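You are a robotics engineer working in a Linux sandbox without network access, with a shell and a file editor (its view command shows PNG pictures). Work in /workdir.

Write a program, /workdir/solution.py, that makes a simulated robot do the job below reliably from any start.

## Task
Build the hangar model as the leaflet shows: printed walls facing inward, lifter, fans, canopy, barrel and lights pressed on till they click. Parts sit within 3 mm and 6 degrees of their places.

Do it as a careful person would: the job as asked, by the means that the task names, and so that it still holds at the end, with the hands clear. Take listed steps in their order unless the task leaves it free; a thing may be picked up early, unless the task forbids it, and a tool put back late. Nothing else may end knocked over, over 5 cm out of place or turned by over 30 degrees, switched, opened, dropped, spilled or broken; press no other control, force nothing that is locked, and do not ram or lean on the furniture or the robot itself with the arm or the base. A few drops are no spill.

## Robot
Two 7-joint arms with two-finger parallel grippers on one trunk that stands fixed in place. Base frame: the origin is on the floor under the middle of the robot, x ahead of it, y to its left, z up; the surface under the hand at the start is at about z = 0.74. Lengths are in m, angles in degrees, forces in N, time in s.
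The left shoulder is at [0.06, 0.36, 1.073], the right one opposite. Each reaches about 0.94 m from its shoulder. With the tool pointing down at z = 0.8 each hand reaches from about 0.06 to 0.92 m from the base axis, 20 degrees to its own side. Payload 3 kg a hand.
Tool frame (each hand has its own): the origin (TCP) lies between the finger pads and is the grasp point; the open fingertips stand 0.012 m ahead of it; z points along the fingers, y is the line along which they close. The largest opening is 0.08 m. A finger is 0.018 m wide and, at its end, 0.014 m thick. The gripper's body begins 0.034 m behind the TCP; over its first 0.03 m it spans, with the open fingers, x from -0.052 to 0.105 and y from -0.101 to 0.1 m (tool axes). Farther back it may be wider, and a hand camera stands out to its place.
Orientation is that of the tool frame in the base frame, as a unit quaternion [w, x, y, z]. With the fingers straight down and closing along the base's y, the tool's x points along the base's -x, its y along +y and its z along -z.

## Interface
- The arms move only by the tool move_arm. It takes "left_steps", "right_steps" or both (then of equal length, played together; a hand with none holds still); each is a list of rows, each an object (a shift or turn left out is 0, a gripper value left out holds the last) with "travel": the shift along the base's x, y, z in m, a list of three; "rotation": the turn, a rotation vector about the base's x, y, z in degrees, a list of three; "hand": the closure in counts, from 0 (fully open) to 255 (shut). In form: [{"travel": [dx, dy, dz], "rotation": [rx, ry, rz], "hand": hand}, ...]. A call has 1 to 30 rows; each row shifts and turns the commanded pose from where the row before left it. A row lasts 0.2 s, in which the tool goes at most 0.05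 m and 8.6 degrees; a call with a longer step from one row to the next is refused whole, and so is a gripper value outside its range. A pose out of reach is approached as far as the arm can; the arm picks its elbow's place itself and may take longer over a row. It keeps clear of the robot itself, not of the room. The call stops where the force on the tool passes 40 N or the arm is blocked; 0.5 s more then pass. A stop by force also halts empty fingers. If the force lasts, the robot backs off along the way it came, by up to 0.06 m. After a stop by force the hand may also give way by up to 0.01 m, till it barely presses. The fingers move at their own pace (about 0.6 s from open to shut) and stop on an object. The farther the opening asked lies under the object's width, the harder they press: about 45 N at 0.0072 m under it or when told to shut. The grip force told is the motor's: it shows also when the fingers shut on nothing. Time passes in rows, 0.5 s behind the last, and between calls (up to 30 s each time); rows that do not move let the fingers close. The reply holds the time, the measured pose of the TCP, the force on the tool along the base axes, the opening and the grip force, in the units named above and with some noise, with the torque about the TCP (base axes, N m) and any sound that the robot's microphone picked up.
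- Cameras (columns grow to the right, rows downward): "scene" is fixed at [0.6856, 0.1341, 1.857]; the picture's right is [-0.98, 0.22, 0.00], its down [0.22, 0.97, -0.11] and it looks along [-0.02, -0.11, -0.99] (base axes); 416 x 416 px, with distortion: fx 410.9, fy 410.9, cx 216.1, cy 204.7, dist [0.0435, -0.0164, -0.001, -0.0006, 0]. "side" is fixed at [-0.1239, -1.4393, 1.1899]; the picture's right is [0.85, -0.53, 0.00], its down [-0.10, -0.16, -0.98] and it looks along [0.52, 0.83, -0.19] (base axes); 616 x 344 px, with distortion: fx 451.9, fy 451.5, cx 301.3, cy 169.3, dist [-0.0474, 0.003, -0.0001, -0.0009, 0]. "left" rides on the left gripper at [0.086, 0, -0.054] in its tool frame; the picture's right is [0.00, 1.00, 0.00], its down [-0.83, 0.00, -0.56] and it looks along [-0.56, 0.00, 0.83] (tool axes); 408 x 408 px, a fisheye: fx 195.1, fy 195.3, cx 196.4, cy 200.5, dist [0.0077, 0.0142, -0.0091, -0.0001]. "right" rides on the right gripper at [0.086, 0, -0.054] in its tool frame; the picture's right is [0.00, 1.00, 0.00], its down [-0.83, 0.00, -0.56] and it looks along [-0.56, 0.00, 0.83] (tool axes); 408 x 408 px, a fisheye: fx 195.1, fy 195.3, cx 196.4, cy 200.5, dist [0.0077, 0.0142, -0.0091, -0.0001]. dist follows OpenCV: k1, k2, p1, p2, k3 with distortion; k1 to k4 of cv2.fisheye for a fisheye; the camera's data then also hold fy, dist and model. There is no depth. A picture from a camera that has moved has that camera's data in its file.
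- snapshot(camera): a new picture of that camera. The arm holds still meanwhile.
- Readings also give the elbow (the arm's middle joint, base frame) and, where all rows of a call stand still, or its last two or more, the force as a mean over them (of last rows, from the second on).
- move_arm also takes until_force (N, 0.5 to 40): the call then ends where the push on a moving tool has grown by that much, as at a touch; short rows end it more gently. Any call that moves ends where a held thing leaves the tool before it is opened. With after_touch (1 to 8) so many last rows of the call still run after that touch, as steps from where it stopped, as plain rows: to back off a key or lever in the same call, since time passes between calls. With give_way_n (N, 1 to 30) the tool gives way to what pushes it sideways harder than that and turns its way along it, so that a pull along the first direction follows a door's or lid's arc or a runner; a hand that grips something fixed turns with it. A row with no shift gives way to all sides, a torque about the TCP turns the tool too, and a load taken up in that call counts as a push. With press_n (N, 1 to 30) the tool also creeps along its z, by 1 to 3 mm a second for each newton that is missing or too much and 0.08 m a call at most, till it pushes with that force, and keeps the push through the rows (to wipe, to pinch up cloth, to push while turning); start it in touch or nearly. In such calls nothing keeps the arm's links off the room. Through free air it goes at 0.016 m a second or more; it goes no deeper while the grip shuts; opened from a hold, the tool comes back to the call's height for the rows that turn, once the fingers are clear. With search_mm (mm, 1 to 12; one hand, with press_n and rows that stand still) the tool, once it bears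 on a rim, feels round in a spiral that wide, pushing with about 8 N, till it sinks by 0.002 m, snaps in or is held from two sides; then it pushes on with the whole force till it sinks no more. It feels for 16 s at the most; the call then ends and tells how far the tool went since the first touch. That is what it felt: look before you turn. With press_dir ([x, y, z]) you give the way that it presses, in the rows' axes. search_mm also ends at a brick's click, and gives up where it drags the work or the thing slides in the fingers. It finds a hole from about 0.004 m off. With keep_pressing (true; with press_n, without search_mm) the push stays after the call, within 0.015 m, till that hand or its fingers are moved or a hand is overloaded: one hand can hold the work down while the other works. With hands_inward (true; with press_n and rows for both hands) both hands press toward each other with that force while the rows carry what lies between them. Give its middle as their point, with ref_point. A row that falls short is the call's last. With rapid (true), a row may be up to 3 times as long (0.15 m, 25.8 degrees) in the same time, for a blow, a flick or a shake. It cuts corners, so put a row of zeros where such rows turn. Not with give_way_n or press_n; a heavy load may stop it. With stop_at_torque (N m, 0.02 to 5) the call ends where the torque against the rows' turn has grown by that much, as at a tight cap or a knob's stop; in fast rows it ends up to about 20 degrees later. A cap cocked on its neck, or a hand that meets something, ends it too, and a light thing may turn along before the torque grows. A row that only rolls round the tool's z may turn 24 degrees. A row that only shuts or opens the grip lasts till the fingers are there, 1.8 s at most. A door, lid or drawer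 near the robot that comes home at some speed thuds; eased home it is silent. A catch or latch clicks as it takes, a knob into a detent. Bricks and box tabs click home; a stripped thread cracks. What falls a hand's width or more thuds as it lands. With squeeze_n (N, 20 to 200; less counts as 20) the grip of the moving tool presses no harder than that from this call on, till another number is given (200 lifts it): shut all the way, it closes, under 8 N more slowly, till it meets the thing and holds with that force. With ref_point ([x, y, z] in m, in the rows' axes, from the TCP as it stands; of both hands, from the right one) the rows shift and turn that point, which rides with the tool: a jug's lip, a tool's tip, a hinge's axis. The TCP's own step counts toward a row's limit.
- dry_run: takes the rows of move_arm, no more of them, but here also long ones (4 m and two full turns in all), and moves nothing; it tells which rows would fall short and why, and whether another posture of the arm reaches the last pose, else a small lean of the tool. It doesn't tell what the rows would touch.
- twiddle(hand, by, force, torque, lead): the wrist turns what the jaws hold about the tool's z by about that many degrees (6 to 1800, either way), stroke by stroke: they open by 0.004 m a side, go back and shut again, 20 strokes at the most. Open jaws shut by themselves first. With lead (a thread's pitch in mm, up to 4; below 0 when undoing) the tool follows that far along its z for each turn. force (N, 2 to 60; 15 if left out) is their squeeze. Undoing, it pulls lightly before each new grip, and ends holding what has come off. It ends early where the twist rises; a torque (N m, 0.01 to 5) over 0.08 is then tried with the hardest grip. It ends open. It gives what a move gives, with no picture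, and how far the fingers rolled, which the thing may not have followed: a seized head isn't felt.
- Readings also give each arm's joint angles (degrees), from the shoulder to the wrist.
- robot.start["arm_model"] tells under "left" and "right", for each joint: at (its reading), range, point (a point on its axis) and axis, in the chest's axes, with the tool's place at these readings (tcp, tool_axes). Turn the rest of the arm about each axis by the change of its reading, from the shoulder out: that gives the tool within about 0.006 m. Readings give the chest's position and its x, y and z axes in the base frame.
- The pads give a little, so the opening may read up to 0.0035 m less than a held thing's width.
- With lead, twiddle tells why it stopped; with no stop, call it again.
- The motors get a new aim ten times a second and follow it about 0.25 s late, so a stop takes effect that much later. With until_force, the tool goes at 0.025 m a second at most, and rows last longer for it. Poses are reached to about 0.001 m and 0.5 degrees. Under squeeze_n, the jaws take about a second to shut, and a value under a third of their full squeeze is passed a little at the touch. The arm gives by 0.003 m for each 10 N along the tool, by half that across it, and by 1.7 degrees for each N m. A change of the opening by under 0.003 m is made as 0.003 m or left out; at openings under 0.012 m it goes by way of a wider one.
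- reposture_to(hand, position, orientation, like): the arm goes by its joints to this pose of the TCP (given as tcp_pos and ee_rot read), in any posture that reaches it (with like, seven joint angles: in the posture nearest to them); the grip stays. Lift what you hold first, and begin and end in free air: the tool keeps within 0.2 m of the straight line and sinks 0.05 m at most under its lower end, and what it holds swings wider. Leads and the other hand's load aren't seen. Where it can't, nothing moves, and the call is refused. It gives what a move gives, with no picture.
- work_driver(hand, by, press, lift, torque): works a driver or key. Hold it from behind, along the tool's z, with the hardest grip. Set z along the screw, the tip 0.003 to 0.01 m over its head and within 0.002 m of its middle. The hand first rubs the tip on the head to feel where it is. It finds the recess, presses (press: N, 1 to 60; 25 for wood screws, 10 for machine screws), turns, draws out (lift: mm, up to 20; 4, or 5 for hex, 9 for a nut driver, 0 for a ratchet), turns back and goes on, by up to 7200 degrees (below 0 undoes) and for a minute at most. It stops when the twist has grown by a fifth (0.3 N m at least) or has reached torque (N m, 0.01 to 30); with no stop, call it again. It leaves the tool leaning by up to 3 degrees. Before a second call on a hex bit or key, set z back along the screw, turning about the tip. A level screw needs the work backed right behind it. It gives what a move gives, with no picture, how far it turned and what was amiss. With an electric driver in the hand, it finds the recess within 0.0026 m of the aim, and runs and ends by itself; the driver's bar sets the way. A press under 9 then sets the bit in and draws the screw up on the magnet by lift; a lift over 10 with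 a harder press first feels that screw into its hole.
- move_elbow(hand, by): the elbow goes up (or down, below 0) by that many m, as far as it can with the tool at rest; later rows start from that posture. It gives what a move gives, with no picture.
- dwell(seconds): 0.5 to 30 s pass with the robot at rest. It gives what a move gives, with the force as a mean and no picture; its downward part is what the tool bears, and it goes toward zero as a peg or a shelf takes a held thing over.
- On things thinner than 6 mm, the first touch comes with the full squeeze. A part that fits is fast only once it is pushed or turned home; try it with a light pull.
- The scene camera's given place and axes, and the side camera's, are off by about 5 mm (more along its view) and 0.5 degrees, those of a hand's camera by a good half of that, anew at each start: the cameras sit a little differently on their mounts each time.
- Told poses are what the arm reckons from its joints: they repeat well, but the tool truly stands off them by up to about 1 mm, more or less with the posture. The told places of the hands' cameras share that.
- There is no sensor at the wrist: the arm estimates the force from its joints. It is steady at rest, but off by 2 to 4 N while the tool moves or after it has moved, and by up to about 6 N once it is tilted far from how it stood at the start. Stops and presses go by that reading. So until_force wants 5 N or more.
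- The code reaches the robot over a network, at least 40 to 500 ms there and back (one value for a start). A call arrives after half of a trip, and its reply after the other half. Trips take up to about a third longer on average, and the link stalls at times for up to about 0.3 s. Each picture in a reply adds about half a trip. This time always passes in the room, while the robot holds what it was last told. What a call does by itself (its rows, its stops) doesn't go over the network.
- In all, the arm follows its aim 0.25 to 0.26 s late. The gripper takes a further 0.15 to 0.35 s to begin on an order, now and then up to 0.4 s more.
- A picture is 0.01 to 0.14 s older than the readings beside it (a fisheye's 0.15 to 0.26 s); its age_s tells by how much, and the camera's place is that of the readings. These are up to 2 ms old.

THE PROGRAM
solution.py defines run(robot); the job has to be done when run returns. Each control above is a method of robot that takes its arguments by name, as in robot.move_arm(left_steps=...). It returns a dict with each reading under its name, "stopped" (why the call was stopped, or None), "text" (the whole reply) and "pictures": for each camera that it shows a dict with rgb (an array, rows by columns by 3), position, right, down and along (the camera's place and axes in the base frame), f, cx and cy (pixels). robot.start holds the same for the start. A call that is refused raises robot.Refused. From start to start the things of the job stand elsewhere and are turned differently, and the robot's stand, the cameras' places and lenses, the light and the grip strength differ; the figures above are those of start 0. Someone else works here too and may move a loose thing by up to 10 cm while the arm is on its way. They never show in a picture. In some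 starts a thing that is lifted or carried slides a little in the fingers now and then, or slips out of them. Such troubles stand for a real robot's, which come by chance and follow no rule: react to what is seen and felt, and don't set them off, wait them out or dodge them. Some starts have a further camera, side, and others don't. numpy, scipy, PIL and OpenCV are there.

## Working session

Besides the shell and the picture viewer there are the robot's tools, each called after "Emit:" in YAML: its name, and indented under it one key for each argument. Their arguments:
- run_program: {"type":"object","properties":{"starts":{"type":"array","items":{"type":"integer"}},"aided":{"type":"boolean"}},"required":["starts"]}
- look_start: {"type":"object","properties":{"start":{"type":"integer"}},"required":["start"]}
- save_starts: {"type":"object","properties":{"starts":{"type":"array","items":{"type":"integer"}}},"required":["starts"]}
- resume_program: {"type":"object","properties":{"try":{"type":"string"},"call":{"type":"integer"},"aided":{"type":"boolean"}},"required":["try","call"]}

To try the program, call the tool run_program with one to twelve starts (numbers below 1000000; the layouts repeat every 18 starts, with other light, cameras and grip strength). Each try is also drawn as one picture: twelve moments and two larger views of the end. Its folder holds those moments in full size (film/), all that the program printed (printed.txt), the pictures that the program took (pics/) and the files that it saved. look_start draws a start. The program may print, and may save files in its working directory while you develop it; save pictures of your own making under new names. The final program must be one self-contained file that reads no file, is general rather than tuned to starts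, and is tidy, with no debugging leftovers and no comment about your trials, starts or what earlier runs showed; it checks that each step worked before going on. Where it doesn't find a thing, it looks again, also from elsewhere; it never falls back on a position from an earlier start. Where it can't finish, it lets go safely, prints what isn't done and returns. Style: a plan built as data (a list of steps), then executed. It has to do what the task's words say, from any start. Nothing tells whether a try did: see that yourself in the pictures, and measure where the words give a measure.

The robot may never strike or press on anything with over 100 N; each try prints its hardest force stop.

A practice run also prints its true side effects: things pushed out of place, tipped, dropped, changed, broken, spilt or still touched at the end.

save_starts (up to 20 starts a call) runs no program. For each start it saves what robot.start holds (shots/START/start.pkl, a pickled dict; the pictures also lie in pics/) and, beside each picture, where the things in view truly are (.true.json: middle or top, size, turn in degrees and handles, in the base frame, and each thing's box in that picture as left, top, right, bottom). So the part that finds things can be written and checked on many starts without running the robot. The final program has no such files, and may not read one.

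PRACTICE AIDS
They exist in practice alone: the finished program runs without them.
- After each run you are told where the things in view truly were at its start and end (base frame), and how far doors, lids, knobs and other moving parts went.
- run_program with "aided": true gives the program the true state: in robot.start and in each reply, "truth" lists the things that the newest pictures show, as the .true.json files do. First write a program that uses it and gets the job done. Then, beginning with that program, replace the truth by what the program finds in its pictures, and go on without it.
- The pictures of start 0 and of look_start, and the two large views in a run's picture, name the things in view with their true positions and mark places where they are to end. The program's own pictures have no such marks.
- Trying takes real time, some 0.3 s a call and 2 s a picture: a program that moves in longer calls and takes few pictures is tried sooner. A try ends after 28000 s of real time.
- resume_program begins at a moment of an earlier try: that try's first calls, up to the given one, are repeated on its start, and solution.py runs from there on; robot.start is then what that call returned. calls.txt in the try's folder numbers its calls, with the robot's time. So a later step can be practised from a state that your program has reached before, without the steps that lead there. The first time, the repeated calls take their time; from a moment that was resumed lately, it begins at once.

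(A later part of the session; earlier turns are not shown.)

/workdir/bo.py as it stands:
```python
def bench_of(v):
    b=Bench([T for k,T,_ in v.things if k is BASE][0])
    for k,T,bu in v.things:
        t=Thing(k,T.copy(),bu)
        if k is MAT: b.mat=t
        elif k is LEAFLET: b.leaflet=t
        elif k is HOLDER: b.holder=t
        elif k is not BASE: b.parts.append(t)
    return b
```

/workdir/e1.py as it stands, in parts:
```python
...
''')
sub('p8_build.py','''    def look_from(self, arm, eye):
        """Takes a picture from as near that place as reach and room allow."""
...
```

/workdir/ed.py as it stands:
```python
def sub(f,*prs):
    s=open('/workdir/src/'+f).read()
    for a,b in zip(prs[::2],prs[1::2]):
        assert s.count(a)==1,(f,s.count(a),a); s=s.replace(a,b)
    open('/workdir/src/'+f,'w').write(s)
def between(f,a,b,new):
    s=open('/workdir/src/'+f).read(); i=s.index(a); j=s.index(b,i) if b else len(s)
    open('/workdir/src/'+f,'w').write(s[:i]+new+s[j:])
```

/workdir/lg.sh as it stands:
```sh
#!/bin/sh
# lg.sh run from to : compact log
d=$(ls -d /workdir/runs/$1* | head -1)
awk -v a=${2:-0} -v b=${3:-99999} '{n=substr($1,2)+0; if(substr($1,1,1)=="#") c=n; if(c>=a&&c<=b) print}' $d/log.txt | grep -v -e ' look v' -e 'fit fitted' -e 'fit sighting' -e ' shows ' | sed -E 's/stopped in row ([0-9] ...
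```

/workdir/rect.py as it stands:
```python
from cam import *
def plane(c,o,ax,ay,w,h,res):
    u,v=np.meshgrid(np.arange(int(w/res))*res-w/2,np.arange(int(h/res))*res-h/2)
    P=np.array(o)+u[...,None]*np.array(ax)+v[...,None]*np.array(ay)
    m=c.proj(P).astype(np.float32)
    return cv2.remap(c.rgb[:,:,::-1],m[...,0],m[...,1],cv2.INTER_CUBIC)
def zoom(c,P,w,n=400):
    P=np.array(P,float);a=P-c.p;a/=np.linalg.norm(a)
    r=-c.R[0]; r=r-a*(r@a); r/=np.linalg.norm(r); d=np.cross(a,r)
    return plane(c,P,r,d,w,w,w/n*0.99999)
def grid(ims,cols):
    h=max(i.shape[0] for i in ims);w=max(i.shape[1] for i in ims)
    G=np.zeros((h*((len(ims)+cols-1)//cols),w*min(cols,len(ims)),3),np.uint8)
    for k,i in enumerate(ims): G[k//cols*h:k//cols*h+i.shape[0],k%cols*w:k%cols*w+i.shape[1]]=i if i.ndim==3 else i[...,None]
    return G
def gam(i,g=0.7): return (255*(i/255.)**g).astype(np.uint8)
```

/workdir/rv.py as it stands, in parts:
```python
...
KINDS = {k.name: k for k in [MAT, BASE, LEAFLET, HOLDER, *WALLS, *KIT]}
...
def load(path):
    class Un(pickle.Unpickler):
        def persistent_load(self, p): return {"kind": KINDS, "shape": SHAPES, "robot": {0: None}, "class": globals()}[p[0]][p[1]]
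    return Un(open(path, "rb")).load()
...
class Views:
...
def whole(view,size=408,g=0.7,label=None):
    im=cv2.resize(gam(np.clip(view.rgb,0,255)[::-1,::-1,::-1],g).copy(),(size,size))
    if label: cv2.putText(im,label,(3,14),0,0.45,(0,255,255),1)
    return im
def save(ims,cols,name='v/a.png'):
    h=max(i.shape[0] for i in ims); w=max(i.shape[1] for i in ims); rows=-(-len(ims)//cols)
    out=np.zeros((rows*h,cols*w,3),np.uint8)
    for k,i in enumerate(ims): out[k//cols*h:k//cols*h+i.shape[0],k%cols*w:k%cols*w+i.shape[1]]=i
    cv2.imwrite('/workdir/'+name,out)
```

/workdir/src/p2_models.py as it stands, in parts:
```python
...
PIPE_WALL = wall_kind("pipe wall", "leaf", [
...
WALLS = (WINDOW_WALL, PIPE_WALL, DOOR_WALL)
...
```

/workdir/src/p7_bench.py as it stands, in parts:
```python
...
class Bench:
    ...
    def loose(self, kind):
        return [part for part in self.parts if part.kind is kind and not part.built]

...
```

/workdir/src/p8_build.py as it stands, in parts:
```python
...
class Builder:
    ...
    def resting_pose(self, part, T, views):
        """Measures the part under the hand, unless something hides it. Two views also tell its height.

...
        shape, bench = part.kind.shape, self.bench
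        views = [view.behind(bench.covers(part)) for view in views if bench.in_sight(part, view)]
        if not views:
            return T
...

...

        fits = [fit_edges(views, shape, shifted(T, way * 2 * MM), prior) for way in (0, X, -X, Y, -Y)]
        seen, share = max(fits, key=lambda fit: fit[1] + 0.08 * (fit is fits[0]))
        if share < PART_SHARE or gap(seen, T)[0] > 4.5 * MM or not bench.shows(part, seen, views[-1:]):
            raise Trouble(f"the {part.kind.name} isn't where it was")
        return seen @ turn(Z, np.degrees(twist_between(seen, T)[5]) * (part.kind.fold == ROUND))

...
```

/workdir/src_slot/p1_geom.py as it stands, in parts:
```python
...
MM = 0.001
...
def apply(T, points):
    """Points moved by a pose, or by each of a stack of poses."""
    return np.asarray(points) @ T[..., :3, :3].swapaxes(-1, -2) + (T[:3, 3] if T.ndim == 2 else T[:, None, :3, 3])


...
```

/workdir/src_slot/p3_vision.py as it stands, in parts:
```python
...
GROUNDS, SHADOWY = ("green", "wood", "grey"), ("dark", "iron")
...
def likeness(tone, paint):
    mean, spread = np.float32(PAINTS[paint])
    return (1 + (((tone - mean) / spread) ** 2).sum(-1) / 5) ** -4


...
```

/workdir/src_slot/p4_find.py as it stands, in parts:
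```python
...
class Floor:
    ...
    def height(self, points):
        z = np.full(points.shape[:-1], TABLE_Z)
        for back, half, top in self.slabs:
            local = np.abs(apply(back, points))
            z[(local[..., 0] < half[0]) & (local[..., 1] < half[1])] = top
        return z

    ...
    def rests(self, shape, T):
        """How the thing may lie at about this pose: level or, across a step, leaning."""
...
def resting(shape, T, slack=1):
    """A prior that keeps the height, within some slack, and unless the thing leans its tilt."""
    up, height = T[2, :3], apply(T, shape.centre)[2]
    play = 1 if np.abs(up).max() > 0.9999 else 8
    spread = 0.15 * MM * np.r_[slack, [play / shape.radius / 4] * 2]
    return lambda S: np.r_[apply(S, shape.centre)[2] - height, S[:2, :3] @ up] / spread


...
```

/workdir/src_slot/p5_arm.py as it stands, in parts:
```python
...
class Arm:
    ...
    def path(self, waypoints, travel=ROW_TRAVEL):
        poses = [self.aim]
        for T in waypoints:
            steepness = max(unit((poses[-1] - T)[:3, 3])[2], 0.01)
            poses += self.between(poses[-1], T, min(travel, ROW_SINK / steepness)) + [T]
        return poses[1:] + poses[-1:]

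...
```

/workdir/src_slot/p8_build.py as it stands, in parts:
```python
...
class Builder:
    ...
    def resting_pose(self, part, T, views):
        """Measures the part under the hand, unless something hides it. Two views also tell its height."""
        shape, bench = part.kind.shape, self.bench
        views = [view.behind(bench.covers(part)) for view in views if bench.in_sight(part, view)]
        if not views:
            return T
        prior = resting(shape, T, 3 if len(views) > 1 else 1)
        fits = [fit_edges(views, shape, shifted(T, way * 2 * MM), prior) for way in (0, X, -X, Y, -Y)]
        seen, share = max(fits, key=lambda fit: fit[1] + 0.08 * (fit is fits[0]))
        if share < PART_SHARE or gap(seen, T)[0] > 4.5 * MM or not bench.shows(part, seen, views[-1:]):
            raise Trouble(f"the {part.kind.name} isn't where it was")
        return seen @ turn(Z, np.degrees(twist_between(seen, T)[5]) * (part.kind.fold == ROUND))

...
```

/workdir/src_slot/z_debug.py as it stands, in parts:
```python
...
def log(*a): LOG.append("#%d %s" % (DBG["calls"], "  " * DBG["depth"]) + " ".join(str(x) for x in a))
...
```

```bash
cd /workdir && python3 - <<'E'
from ed import *
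sub('p8_build.py','''        """Measures the part under the hand, unless something hides it. Two views also tell its height."""
''','''        """Measures the part under the hand, unless something hides it. Two views also tell its height.

        A standing wall shows only its edge, so lengthwise it is kept near where it was seen from the side."""
''','''        prior = resting(shape, T, 3 if len(views) > 1 else 1)
        fits = [''','''        rests, along = resting(shape, T, 3 if len(views) > 1 else 1), np.cross(Z, T[:3, 1]) * (part.kind in WALLS)

        def prior(S):
            return np.r_[rests(S), along @ (S - T)[:3, 3] / (0.15 * MM)]

        fits = [''')
E
cat > t67.py <<'E'
# edge-on refit of walls at the pick; false slides of held walls
import sys; _a=sys.argv; sys.argv=[_a[0]]
exec(open('rv.py').read()); exec(open('bo.py').read()); import re
for pat in _a[1:]:
  for d in sorted(glob.glob('runs/'+pat)):
    V=Views(os.path.basename(d)); out=[]
    for m in re.finditer(r'resting_pose (\w+ wall)\(\S+ \S+ \S+ \S+ t(\S+)\) .*\[v(\d+) v(\d+)\]',open(d+'/log.txt').read()):
        if float(m[2])>5: continue
        vs=[V[int(m[3])],V[int(m[4])]]; b=bench_of(vs[0]); w=b.loose(KINDS[m[1]])[0]; T=w.pose
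        B=Builder.__new__(Builder); B.bench=b
        try:
            S=B.resting_pose(w,T,vs[:1]); R=B.resting_pose(w,S,vs); out.append("%.1f,%.1f"%((S-T)[1,3]/MM,(R-T)[1,3]/MM))
        except Trouble as e: out.append(str(e))
    dz=[]
    for k,r in enumerate(V.raw):
        if r['held'] and r['held'][0] in WALLS and r['tag']=='sight' and r['truth']:
            t=[t for t in r['truth'] if r['held'][0].name in t['name']]
            nxt=V.raw[k+1]
            if t and nxt['held']: dz.append("%.0f"%((apply(r['tool']@nxt['held'][1],PIPE_WALL.shape.centre)[2]-t[0]['centre'][2])/MM+0.01))
    print(os.path.basename(d),' | '.join(out),'   dz',' '.join(dz))
E
python3 t67.py '031_*' '025_*' '022_*'
```

```text
031_start72 -0.0,-0.1 | -0.0,-0.0 | 0.0,-0.0    dz -1 -0 -1
031_start73 -0.0,0.0 | -0.0,-0.0    dz 3 0 0 1 0 0 2 -1 0 -0 -1 2 -2 -1 -6 -6
031_start75 -0.0,-0.1 | 0.0,0.0 | -0.0,-0.0    dz -0 1 -0
031_start79 -0.0,-0.0 | -0.0,-0.0 | -0.0,-0.0    dz 1 -0 0
031_start83 0.0,-0.0 | 0.0,0.0 | -0.2,-0.1 | 0.0,0.0 | 0.0,-0.0    dz 0 -0 -1
031_start85 -0.0,-0.0 | -0.1,-0.1 | -0.0,-0.0 | 0.0,-0.0    dz -0 -0 1 0 1 1 1 1 1
031_start88 0.0,-0.0 | 0.0,-0.0 | -0.0,-0.0    dz -0 -1 -0
025_start61 0.0,0.0 | -0.0,-0.0 | -0.0,-0.1    dz 0 0 0
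025_start63 0.0,0.0 | -0.0,-0.0 | -0.0,0.0    dz -1 0 -0
025_start65 -0.0,-0.0 | -0.0,-0.1 | 0.0,0.0    dz 1 -0 0
025_start66 -0.0,-0.0 | 0.0,-0.0 | -0.0,0.0    dz -0 -0 0
025_start70 0.0,-0.0 | -0.0,-0.0 | 0.0,0.0    dz 0 1 -0 0 1
025_start71 -0.0,-0.0 | -0.0,-0.0 | -0.0,-0.0    dz -0 1 0
025_start77 -0.0,-0.1 | -0.0,-0.0 | -0.0,-0.0    dz 0 0 0
022_start51     dz -1 -0 -0
022_start54     dz 1 1 0
022_start55     dz -0 0 4 4 -0 0 -0 0 0
022_start56     dz 0 1 -0
022_start59     dz 
022_start60     dz 1 0 1
022_start64     dz -0
```

```bash
cd /workdir && sed -i 's|along @ (S - T)\[:3, 3\] / (0.15 \* MM)|along @ (S - T)[:3, 3] / (0.4 * MM)|' src/p8_build.py && python3 t67.py '031_*' '025_*' | cut -d'd' -f1
```

```text
031_start72 -0.1,-0.4 | -0.0,-0.4 | 0.1,-0.1    
031_start73 -0.0,0.0 | -0.1,-0.1    
031_start75 -0.1,-0.4 | -0.1,0.0 | -0.0,-0.3    
031_start79 -0.1,-0.2 | -0.0,-0.0 | 0.0,-0.1    
031_start83 0.0,-0.2 | 0.2,0.2 | -0.2,-0.1 | 0.1,-0.0 | 0.0,-0.1    
031_start85 -0.2,-0.2 | -0.1,0.0 | -0.1,-0.2 | -0.1,-0.3    
031_start88 0.0,-0.3 | -0.0,-0.3 | -0.0,-0.4    
025_start61 0.1,0.1 | -0.1,-0.2 | -0.2,-0.2    
025_start63 0.1,0.1 | -0.2,-0.1 | -0.0,0.0    
025_start65 -0.0,-0.2 | -0.1,-0.3 | -0.0,0.0    
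025_start66 -0.1,-0.3 | 0.0,-0.1 | -0.1,0.1    
025_start70 0.0,-0.3 | -0.1,-0.2 | 0.1,0.1    
025_start71 -0.1,-0.1 | -0.1,-0.1 | -0.1,-0.0    
025_start77 -0.2,-0.3 | -0.1,-0.3 | -0.2,-0.3    
```

```bash
cd /workdir && ./lg.sh 031_start73 1030 1110 170 | grep -v " fit \| \. " | head -40; cat > t65.py <<'E'
exec(open('rv.py').read())
V=Views('031_start73')
save([whole(V[k],400,label='v%d'%k) for k in (269,270,271,273,274,279)],3)
E
python3 t65.py
```

```text
#1030 free_hands
#1033 study door wall(330.7 53.2 780.9 y60.4 t89.9)
#1040 follow door wall(330.7 53.2 780.9 y60.4 t89.9) [v269 v270 v271]
#1040 = False 13.2s
#1040 TROUBLE the door wall isn't where it was
#1040 free_hands
#1042 look_at_base
#1044 search
#1074 find_missing [v273 v274 v275 v276 v277 v278]
#1074 = [door wall(774.6 579.0 780.5 y151.6 t90.0) door wall(572.3 560.6 780.5 y169.1 t90.0) door wall(1070.0 -578.6 780.5 y69.3 t90.0) door wall(1063.7 308.3 780.5 y101.
#1085 follow door wall(774.6 579.0 780.5 y151.6 t90.0) [v285 v286 v287]
#1085 = False 12.7s
#1092 follow door wall(572.3 560.6 780.5 y169.1 t90.0) [v288 v289 v290]
#1092 = False 12.7s
#1101 follow door wall(1070.0 -578.6 780.5 y69.3 t90.0) [v291 v292 v293]
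#1101 = False 15.7s
#1110 follow door wall(1063.7 308.3 780.5 y101.9 t90.0) [v294 v295 v296]
#1110 = False 15.2s
#1110 free_hands
```

View /workdir/v/a.png

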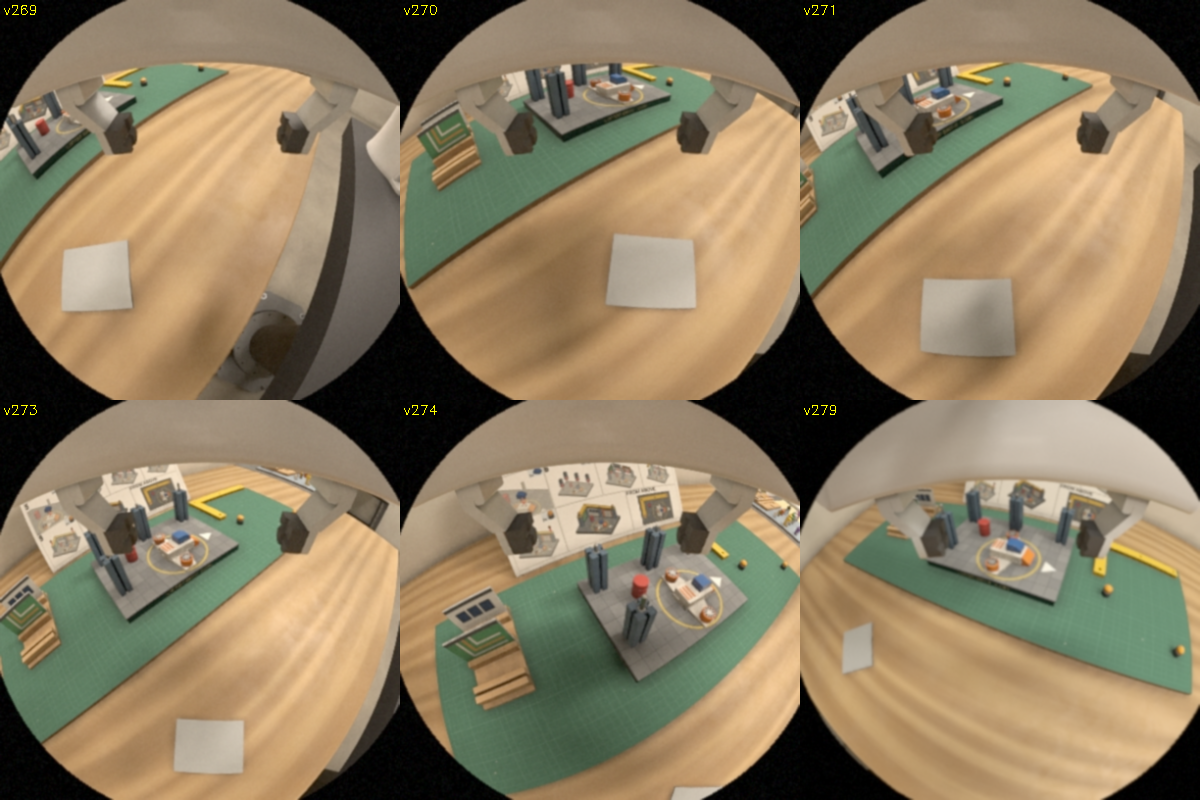

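```bash
cd /workdir && sed -n 140,368p src/p4_find.py
```

```text
class Witness:
    """A view's evidence for the paints of a shape, with what is known to be something else left out."""

    def __init__(self, view, covers):
        self.view, self.covers = view.behind(covers), [cover for cover in covers if cover[0] is not MAT.shape]
        mask = view.mask(self.covers)
        self.masks = cv2.merge([mask, 0.6 * mask + 0.4 * view.mask([])])

    def sees(self, point):
        return sample(self.masks, self.view.project(point)[None, None])[0, 0, 0] > 0.5

    def says(self, paint, pixels, goodwill):
        """For each pixel: the evidence, with the goodwill added where it is in sight, and the pixel's weight."""
        said = sample(self.masks, pixels)
        said[..., 0] *= sample(self.view.evidence(paint), pixels) + goodwill
        return said


def ground_evidence(witnesses, paint, grid, goodwill=0.0):
    total = 0
    for witness in witnesses:
        nearness = np.linalg.norm(grid - witness.view.pose[:3, 3], axis=-1, keepdims=True) ** -3
        total = total + nearness * witness.says(paint, witness.view.project(grid), goodwill)
    return np.float32(total[..., 0] / (total[..., 1] + 1))


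def paint_score(witnesses, shape, poses, count=None, but=None, goodwill=0.0):
    """For each pose: the evidence summed over the shape's pixels, and the number of these pixels."""
    chosen = np.random.default_rng(0).permutation(len(shape.skin))[:count]
    total = np.zeros((len(poses), 2))
    for paint in set(shape.paint[chosen]) - {None, but}:
        index = chosen[shape.paint[chosen] == paint]
        for witness in witnesses:
            to_camera = np.float32(inverse(witness.view.pose) @ poses)
            points = apply(to_camera, np.float32(shape.skin[index]))
            facing = -(np.float32(shape.patch[index]) @ to_camera[:, :3, :3].swapaxes(1, 2) * points).sum(-1)
            area = np.maximum(facing, 0) * (points ** 2).sum(-1) ** -1.5 * witness.view.focal.prod()
            total += (witness.says(paint, witness.view.pixels(points), goodwill) * area[..., None]).sum(1)
    return total.T * len(shape.skin) / len(chosen)


def paint_share(witnesses, shape, T):
    """The mean evidence over the shape's pixels. Iron doesn't count, since any shadow looks like it."""
    score, area = paint_score(witnesses, shape, T[None], but="iron")[:, 0]
    return score / (area + 10)


def spun(poses, angles, pivots, places):
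    """Poses turned about upright lines through the pivots, which then go to the places."""
    moves = np.tile(np.eye(4), (len(angles), 1, 1))
    moves[:, :3, :3] = Rotation.from_rotvec(np.outer(angles, Z)).as_matrix()
    moves[:, :2, 3] = (places - (moves[:, :3, :3] @ pivots[..., None])[..., 0])[:, :2]
    return moves @ poses


def differs(kind, A, B):
    shape, angle = kind.shape, gap(A, B)[1]
    if A[:3, 2] @ B[:3, 2] > 0.9:
        angle = abs(wrapped(angle * kind.fold)) / kind.fold
    return angle > 35 or np.linalg.norm(apply(A, shape.centre) - apply(B, shape.centre)) > 0.015


def distinct(kind, poses, scores, count):
    kept = []
    for k in np.argsort(-scores)[:400]:
        if scores[k] > 0 and len(kept) < count and all(differs(kind, poses[k], T) for T in kept):
            kept.append(poses[k])
    return kept


def guesses(kind, up, witnesses, floor, grid, count, rng):
    """Poses with this axis up that fit the paints, drawn at random from where the paints show and then improved."""
    shape = kind.shape
    rest = swung(np.eye(4), swing_onto(up, Z), shape.centre)
    rest[2, 3] -= apply(rest, shape.corners)[:, 2].min()
    skin, facing = apply(rest, shape.skin), np.where(np.isin(shape.paint, ("dark", None)), -1, unit(shape.patch) @ up)
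    upward = facing > facing.max() - 0.5
    middle = apply(rest, shape.centre) * (1, 1, 0)
    foot = apply(inverse(rest), [middle] if shape.radius < 0.05 else apply(rest, shape.corners) * (1, 1, 0))
    drawn = []
    for paint in sorted(set(shape.paint[upward])):
        points = skin[upward & (shape.paint == paint)]
        cells = np.dstack([grid[..., :2], floor.height(grid) + 0.9 * points[:, 2].mean()])
        shown = np.maximum(ground_evidence(witnesses, paint, cells, 0.3), 0) ** 3
        odds = np.float64(shown / (cv2.GaussianBlur(shown, (0, 0), 5) + 0.05)).ravel() + 1e-9
        places = rng.choice(cells.reshape(-1, 3), count * int(100 + 5 * shape.radius / MM), p=odds / odds.sum())
        drawn.append(spun(rest, rng.uniform(0, 2 * np.pi, len(places)), rng.choice(points, len(places)), places))
    poses = floor.lowered(foot, np.concatenate(drawn))
    score, area = paint_score(witnesses, shape, poses, 80, goodwill=0.5)
    poses = np.array(distinct(kind, poses, score / np.sqrt(area + 50), count))
    for step in (6, 6, 4, 3, 2, 1.2, 0.8) * (len(poses) > 0):
        tries = np.repeat(poses, 24, 0)
        noise = rng.normal(0, step * MM, (len(tries), 3)) * (np.arange(len(tries)) % 24 > 0)[:, None]
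        pivots = apply(tries, [shape.centre])[:, 0]
        tries = floor.lowered(foot, spun(tries, 2 * noise[:, 2] / shape.radius, pivots, pivots + noise))
        scores = paint_score(witnesses, shape, tries, 200)[0].reshape(-1, 24)
        poses = tries[24 * np.arange(len(poses)) + scores.argmax(1)]
    return list(poses)


@dataclass
class Sighting:
    pose: np.ndarray
    paint: float
    edges: float

    @property
    def quality(self):
        return self.paint + 2 * self.edges

    @property
    def sound(self):
        return self.quality > 0.85 and self.edges > 0.25

    @property
    def convincing(self):
        return self.sound and self.paint > 0.2


NO_SIGHTING = Sighting(np.eye(4), 0, 0)
PLAIN = 1.6


def sighting_near(kind, witnesses, floor, place):
    """The likeliest pose of a thing of the kind that lies at about this place."""
    shape, rng, grid = kind.shape, np.random.default_rng(1), square_round(place, 0.012 + kind.shape.radius / 2)
    poses = np.array([T for up in kind.ups for T in guesses(kind, up, witnesses, floor, grid, 10, rng)])
    if not len(poses):
        return NO_SIGHTING
    score = paint_score(witnesses, shape, poses, goodwill=0.1)[0]
    for other, T in witnesses[0].covers:
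        score *= other.distance(apply(inverse(T) @ poses, shape.skin[::8])).min(1) > -3 * MM
    kept = [rest for T in distinct(kind, poses, score - 0.5 * score.max(), 12) for rest in floor.rests(shape, T)]
    return judged(kind, witnesses[:3], floor, kept) if kept else NO_SIGHTING


def sightings(kind, witnesses, floor, grid, count=1):
    """What is to be seen at the places where the kind's main paint shows most, the best first."""
    shape, found = kind.shape, []
    paint = Counter(paint for paint in shape.paint if paint not in SHADOWY).most_common(1)[0][0]
    levels = np.array([np.dstack([grid[..., :2], floor.height(grid) + 0.85 * height])
                       for height in {round(np.ptp(shape.corners @ up), 3) for up in kind.ups}])
    shown = np.array([cv2.GaussianBlur(ground_evidence(witnesses, paint, level, 0.15), (3, 3), 0) for level in levels])
    for cell in zip(*np.unravel_index(peaks(shown.max(0), 6, 4 + 3 * count), grid.shape[:2])):
        place = levels[(shown.argmax(0)[cell], *cell)]
        near = sorted((witness for witness in witnesses if witness.sees(place)),
                      key=lambda witness: np.linalg.norm(witness.view.pose[:3, 3] - place))
        if near and not any(seen.quality > PLAIN and shape.distance(apply(inverse(seen.pose), place)) < 6 * MM
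                            for seen in found):
            found.append(sighting_near(kind, near[:4], floor, place))
    return sorted(found, key=lambda seen: -seen.quality)


def socket_evidence(views, T):
    """How strongly the views show a hole in the middle of a round part's underside; below 0 where it is blank."""
    total = 0.0
    for view in views:
        facing = unit(T[:3, 3] - view.pose[:3, 3]) @ T[:3, 2]
        hole, rim = (view.colours(apply(T, np.vstack([circle(r, 0, n=12) for r in radii]) * MM)).sum(1)
                     for radii in ((0.8, 1.8), (4.5, 5.5)))
        if facing > 0.25 and len(hole) == len(rim) == 24:
            total += facing * min(1 - np.percentile(hole, 20) / np.median(rim) - 0.1, 0.1)
    return total


def refits(views, floor, shape, T):
    """Fits from poses nearby, and with one side of the thing propped up; that freedom is docked from the share."""
    ways = [turn(Z, angle)[:3, 0] * MM for angle in range(0, 360, 45)]
    beside = [shifted(T, 2.5 * way) for way in ways]
    propped = [floor.lowered(shape.edge, swung(T, way * rise / shape.radius, apply(T, shape.centre)))
               for way in ways for rise in (4, 9)]
    for poses, slack, docked in ((beside, 1, 0), (propped, 5, 0.1)):
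        S, share = max((fit_edges(views, shape, S, resting(shape, S, slack)) for S in poses), key=lambda fit: fit[1])
        yield S, share - docked


def judged(kind, witnesses, floor, poses):
    """Fits each pose to the edges. Gives the result that explains the pictures best."""
    shape, views = kind.shape, [witness.view for witness in witnesses]

    def reverse(T):
        return swung(T, np.pi * T[:3, 0], apply(T, shape.centre))

    if kind is PILLAR:
        poses = [T @ turn(Z, a) for T in poses for a in (range(0, 90, 15) if T[2, 2] > 0.9 else [0])]
    fits = [fit_edges(views, shape, T, resting(shape, T), (4, 3, 2, 1.5)) for T in poses]
    T, share = max(fits, key=lambda fit: fit[1])
    if 0.2 < share < 0.55:
        fits += refits(views, floor, shape, T)
    if kind is BARREL:
        fits = [(max(T, reverse(T), key=lambda S: socket_evidence(views, S)), share) for T, share in fits]
    elif kind.fold == ROUND:
        T = reverse(max(fits, key=lambda fit: fit[1])[0])
        fits.append(fit_edges(views, shape, T, resting(shape, T), (2, 1.5)))
    score, area = paint_score(witnesses, shape, np.array([T for T, _ in fits]))
    T, share = fits[np.argmax(0.5 * score / (area.max() + 1) + [share for _, share in fits])]
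    return Sighting(T, paint_share(witnesses, shape, T), share)


def standing_fits(kind, witnesses, poses):
    """Fits for a wall that stands at about one of the poses. Those in which it leans otherwise count less."""
    shape, views = kind.shape, [witness.view for witness in witnesses]
    for T, slide in itertools.product(poses, (0, -6, 6)):
        along = unit(np.cross(T[:3, 1], Z))
        T = shifted(T, along * slide * MM)
        yield fit_edges(views, shape, T, resting(shape, T))
        for lean in (-0.18, -0.08, 0.08, 0.18):
            S = swung(T, along * lean, apply(T, shape.centre) - Z * 0.035)
            S, share = fit_edges(views, shape, S, reaches=(10, 8, 6, 4, 3, 2, 1.5))
            yield S, share - 0.06


def fallen_fits(kind, witnesses, floor, place):
    """Fits for a wall that has fallen near this place, where it may lean on anything."""
    shape, rng, views = kind.shape, np.random.default_rng(1), [witness.view for witness in witnesses]
    for T in [T for up in kind.ups for T in guesses(kind, up, witnesses, floor, square_round(place, 0.15), 6, rng)]:
        for step in np.linspace(8, 1, 12) * MM:
            tries = [T] + [shifted(swung(T, 1.5 * noise[:3] / shape.radius, apply(T, shape.centre)), noise[3:])
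                           for noise in rng.normal(0, step, (40, 6))]
            T = tries[paint_score(witnesses, shape, np.array(tries), 400)[0].argmax()]
        for S in T @ quarter_turns(shape):
            S, share = fit_edges(views, shape, S, reaches=(12, 10, 8, 6, 4, 3, 2, 1.5))
            flat = swung(S, swing_onto(S[:3, 1] * np.sign(S[2, 1]), Z), apply(S, shape.centre))
            flat = floor.lowered(shape.corners, flat)
            yield flat if np.less(gap(S, flat), (3 * MM, 2.5)).all() else S, share


def quarter_turns(shape):
    return np.array([swung(np.eye(4), Y * k * np.pi / 2, shape.centre) for k in range(4)])
```

```bash
cd /workdir && grep "^ *#1040 .*fit " runs/031_start73/log.txt | awk '{print $NF, $0}' | sort -rn | head -6 | cut -c1-150; cat t59.py
```

```text
0.20 #1040     fit standing_fits door wall (381.3 12.4 782.5 y-108.9 t83.5) [-2.16 -0.24 3.35 | 1.08 6.38 2.69] 0.20
0.19 #1040     fit standing_fits door wall (380.8 12.1 783.4 y-107.6 t83.4) [-2.95 0.45 -2.55 | 1.17 6.40 2.01] 0.19
0.19 #1040     fit standing_fits door wall (333.3 59.9 774.8 y71.1 t83.5) [-5.42 -1.36 -2.91 | -1.09 6.38 -2.71] 0.19
0.19 #1040     fit standing_fits door wall (332.9 59.7 775.7 y72.5 t83.4) [-4.54 -0.76 2.98 | -1.19 6.40 -1.96] 0.19
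0.18 #1040     fit standing_fits door wall (377.8 10.3 791.1 y-92.9 t83.4) [-10.21 0.70 -1.66 | 0.43 6.54 2.53] 0.18
0.18 #1040     fit standing_fits door wall (329.7 57.8 783.3 y87.2 t83.4) [2.48 0.39 2.10 | -0.42 6.54 -2.51] 0.18
# wall finder regression: t59.py [part/of] 
exec(open('t28.py').read().split("if __name__=='__main__':\n for")[0])
import os
def cases():
    if os.path.exists('v/wallcases.pkl'): return pickle.load(open('v/wallcases.pkl','rb'))
    out=[]
    for d in sorted(glob.glob('runs/029_*')+glob.glob('runs/03[0-9]_*')+glob.glob('runs/02[678]_*')+glob.glob('runs/022_start64')+glob.glob('runs/022_start55')+glob.glob('runs/018_start24')):
        if not os.path.exists(d+'/views.pkl'): continue
        r=d.split('/')[1]; V=Views(r); seen=set()
        for m in re.finditer(r'follow (\w+ wall)\(.*?\) \[v(\d+) v(\d+) v(\d+)\]',open(d+'/log.txt').read()):
            name,ks=m[1],[int(x) for x in m.groups()[1:]]
            tr=[t for k in ks for t in (V.raw[k]['truth'] or []) if name.split()[0] in t['name']]
            bel=[T for kd,T,bu in V.raw[ks[0]]['things'] if kd.name==name]
            if not tr or not bel: continue
            t=tr[0]; c=apply(bel[0],KINDS[name].shape.centre); far=np.linalg.norm(c-t['centre'])
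            key=(name,tuple(t['centre']),t['tilt'],far<0.012,far>0.1)
            if key in seen or (t['tilt']==0 and far<0.004 and sum(o[5]==0 for o in out)>5): continue
            seen.add(key); out.append((r,name,ks,t,far,t['tilt']))
    pickle.dump(out,open('v/wallcases.pkl','wb')); return out
def case(i,cache={}):
    r,name,ks,t,far,_=cases()[i]
    if r not in cache: cache.clear(); cache[r]=Views(r)
    vs=[cache[r][k] for k in ks]; b=bench_of(vs[0]); return b,b.loose(KINDS[name])[0],vs,t
if __name__=='__main__':
    C=cases(); idx=range(len(C))
    if len(sys.argv)>1: idx=eval(sys.argv[1])
    for i in idx:
        if i>=len(C): break
        r,name,ks,t,far,_=C[i]; b,w,vs,t=case(i); t0=time.time(); ok=b.follow(w,vs); dt=time.time()-t0
        z=apply(w.pose,w.kind.shape.corners)[:,2]; s=b.sighting(w,w.pose,vs); tilt=np.degrees(np.arccos(w.pose[2,2]))
        e=np.linalg.norm(w.centre-t['centre'])/MM; ez=np.abs([z.min(),z.max()]-np.array(t['foot_top_z'])).max()/MM
        good=ok and e<2.2 and ez<2.2
        print("%2d %s %s v%d far%3.0f t%3d | %s e%.1f ez%.1f t%.0f p%.2f e%.2f pr%.0f %.0fs %s"%(i,r[1:3]+r[9:],name[:4],ks[0],far/MM,t['tilt'],ok,e,ez,tilt,s.paint,s.edges,print_score([v.behind(b.covers(w)) for v in vs],w.kind.shape,w.pose),dt,'' if good else 'MISS' if not ok else 'WRONG'),flush=True)
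```

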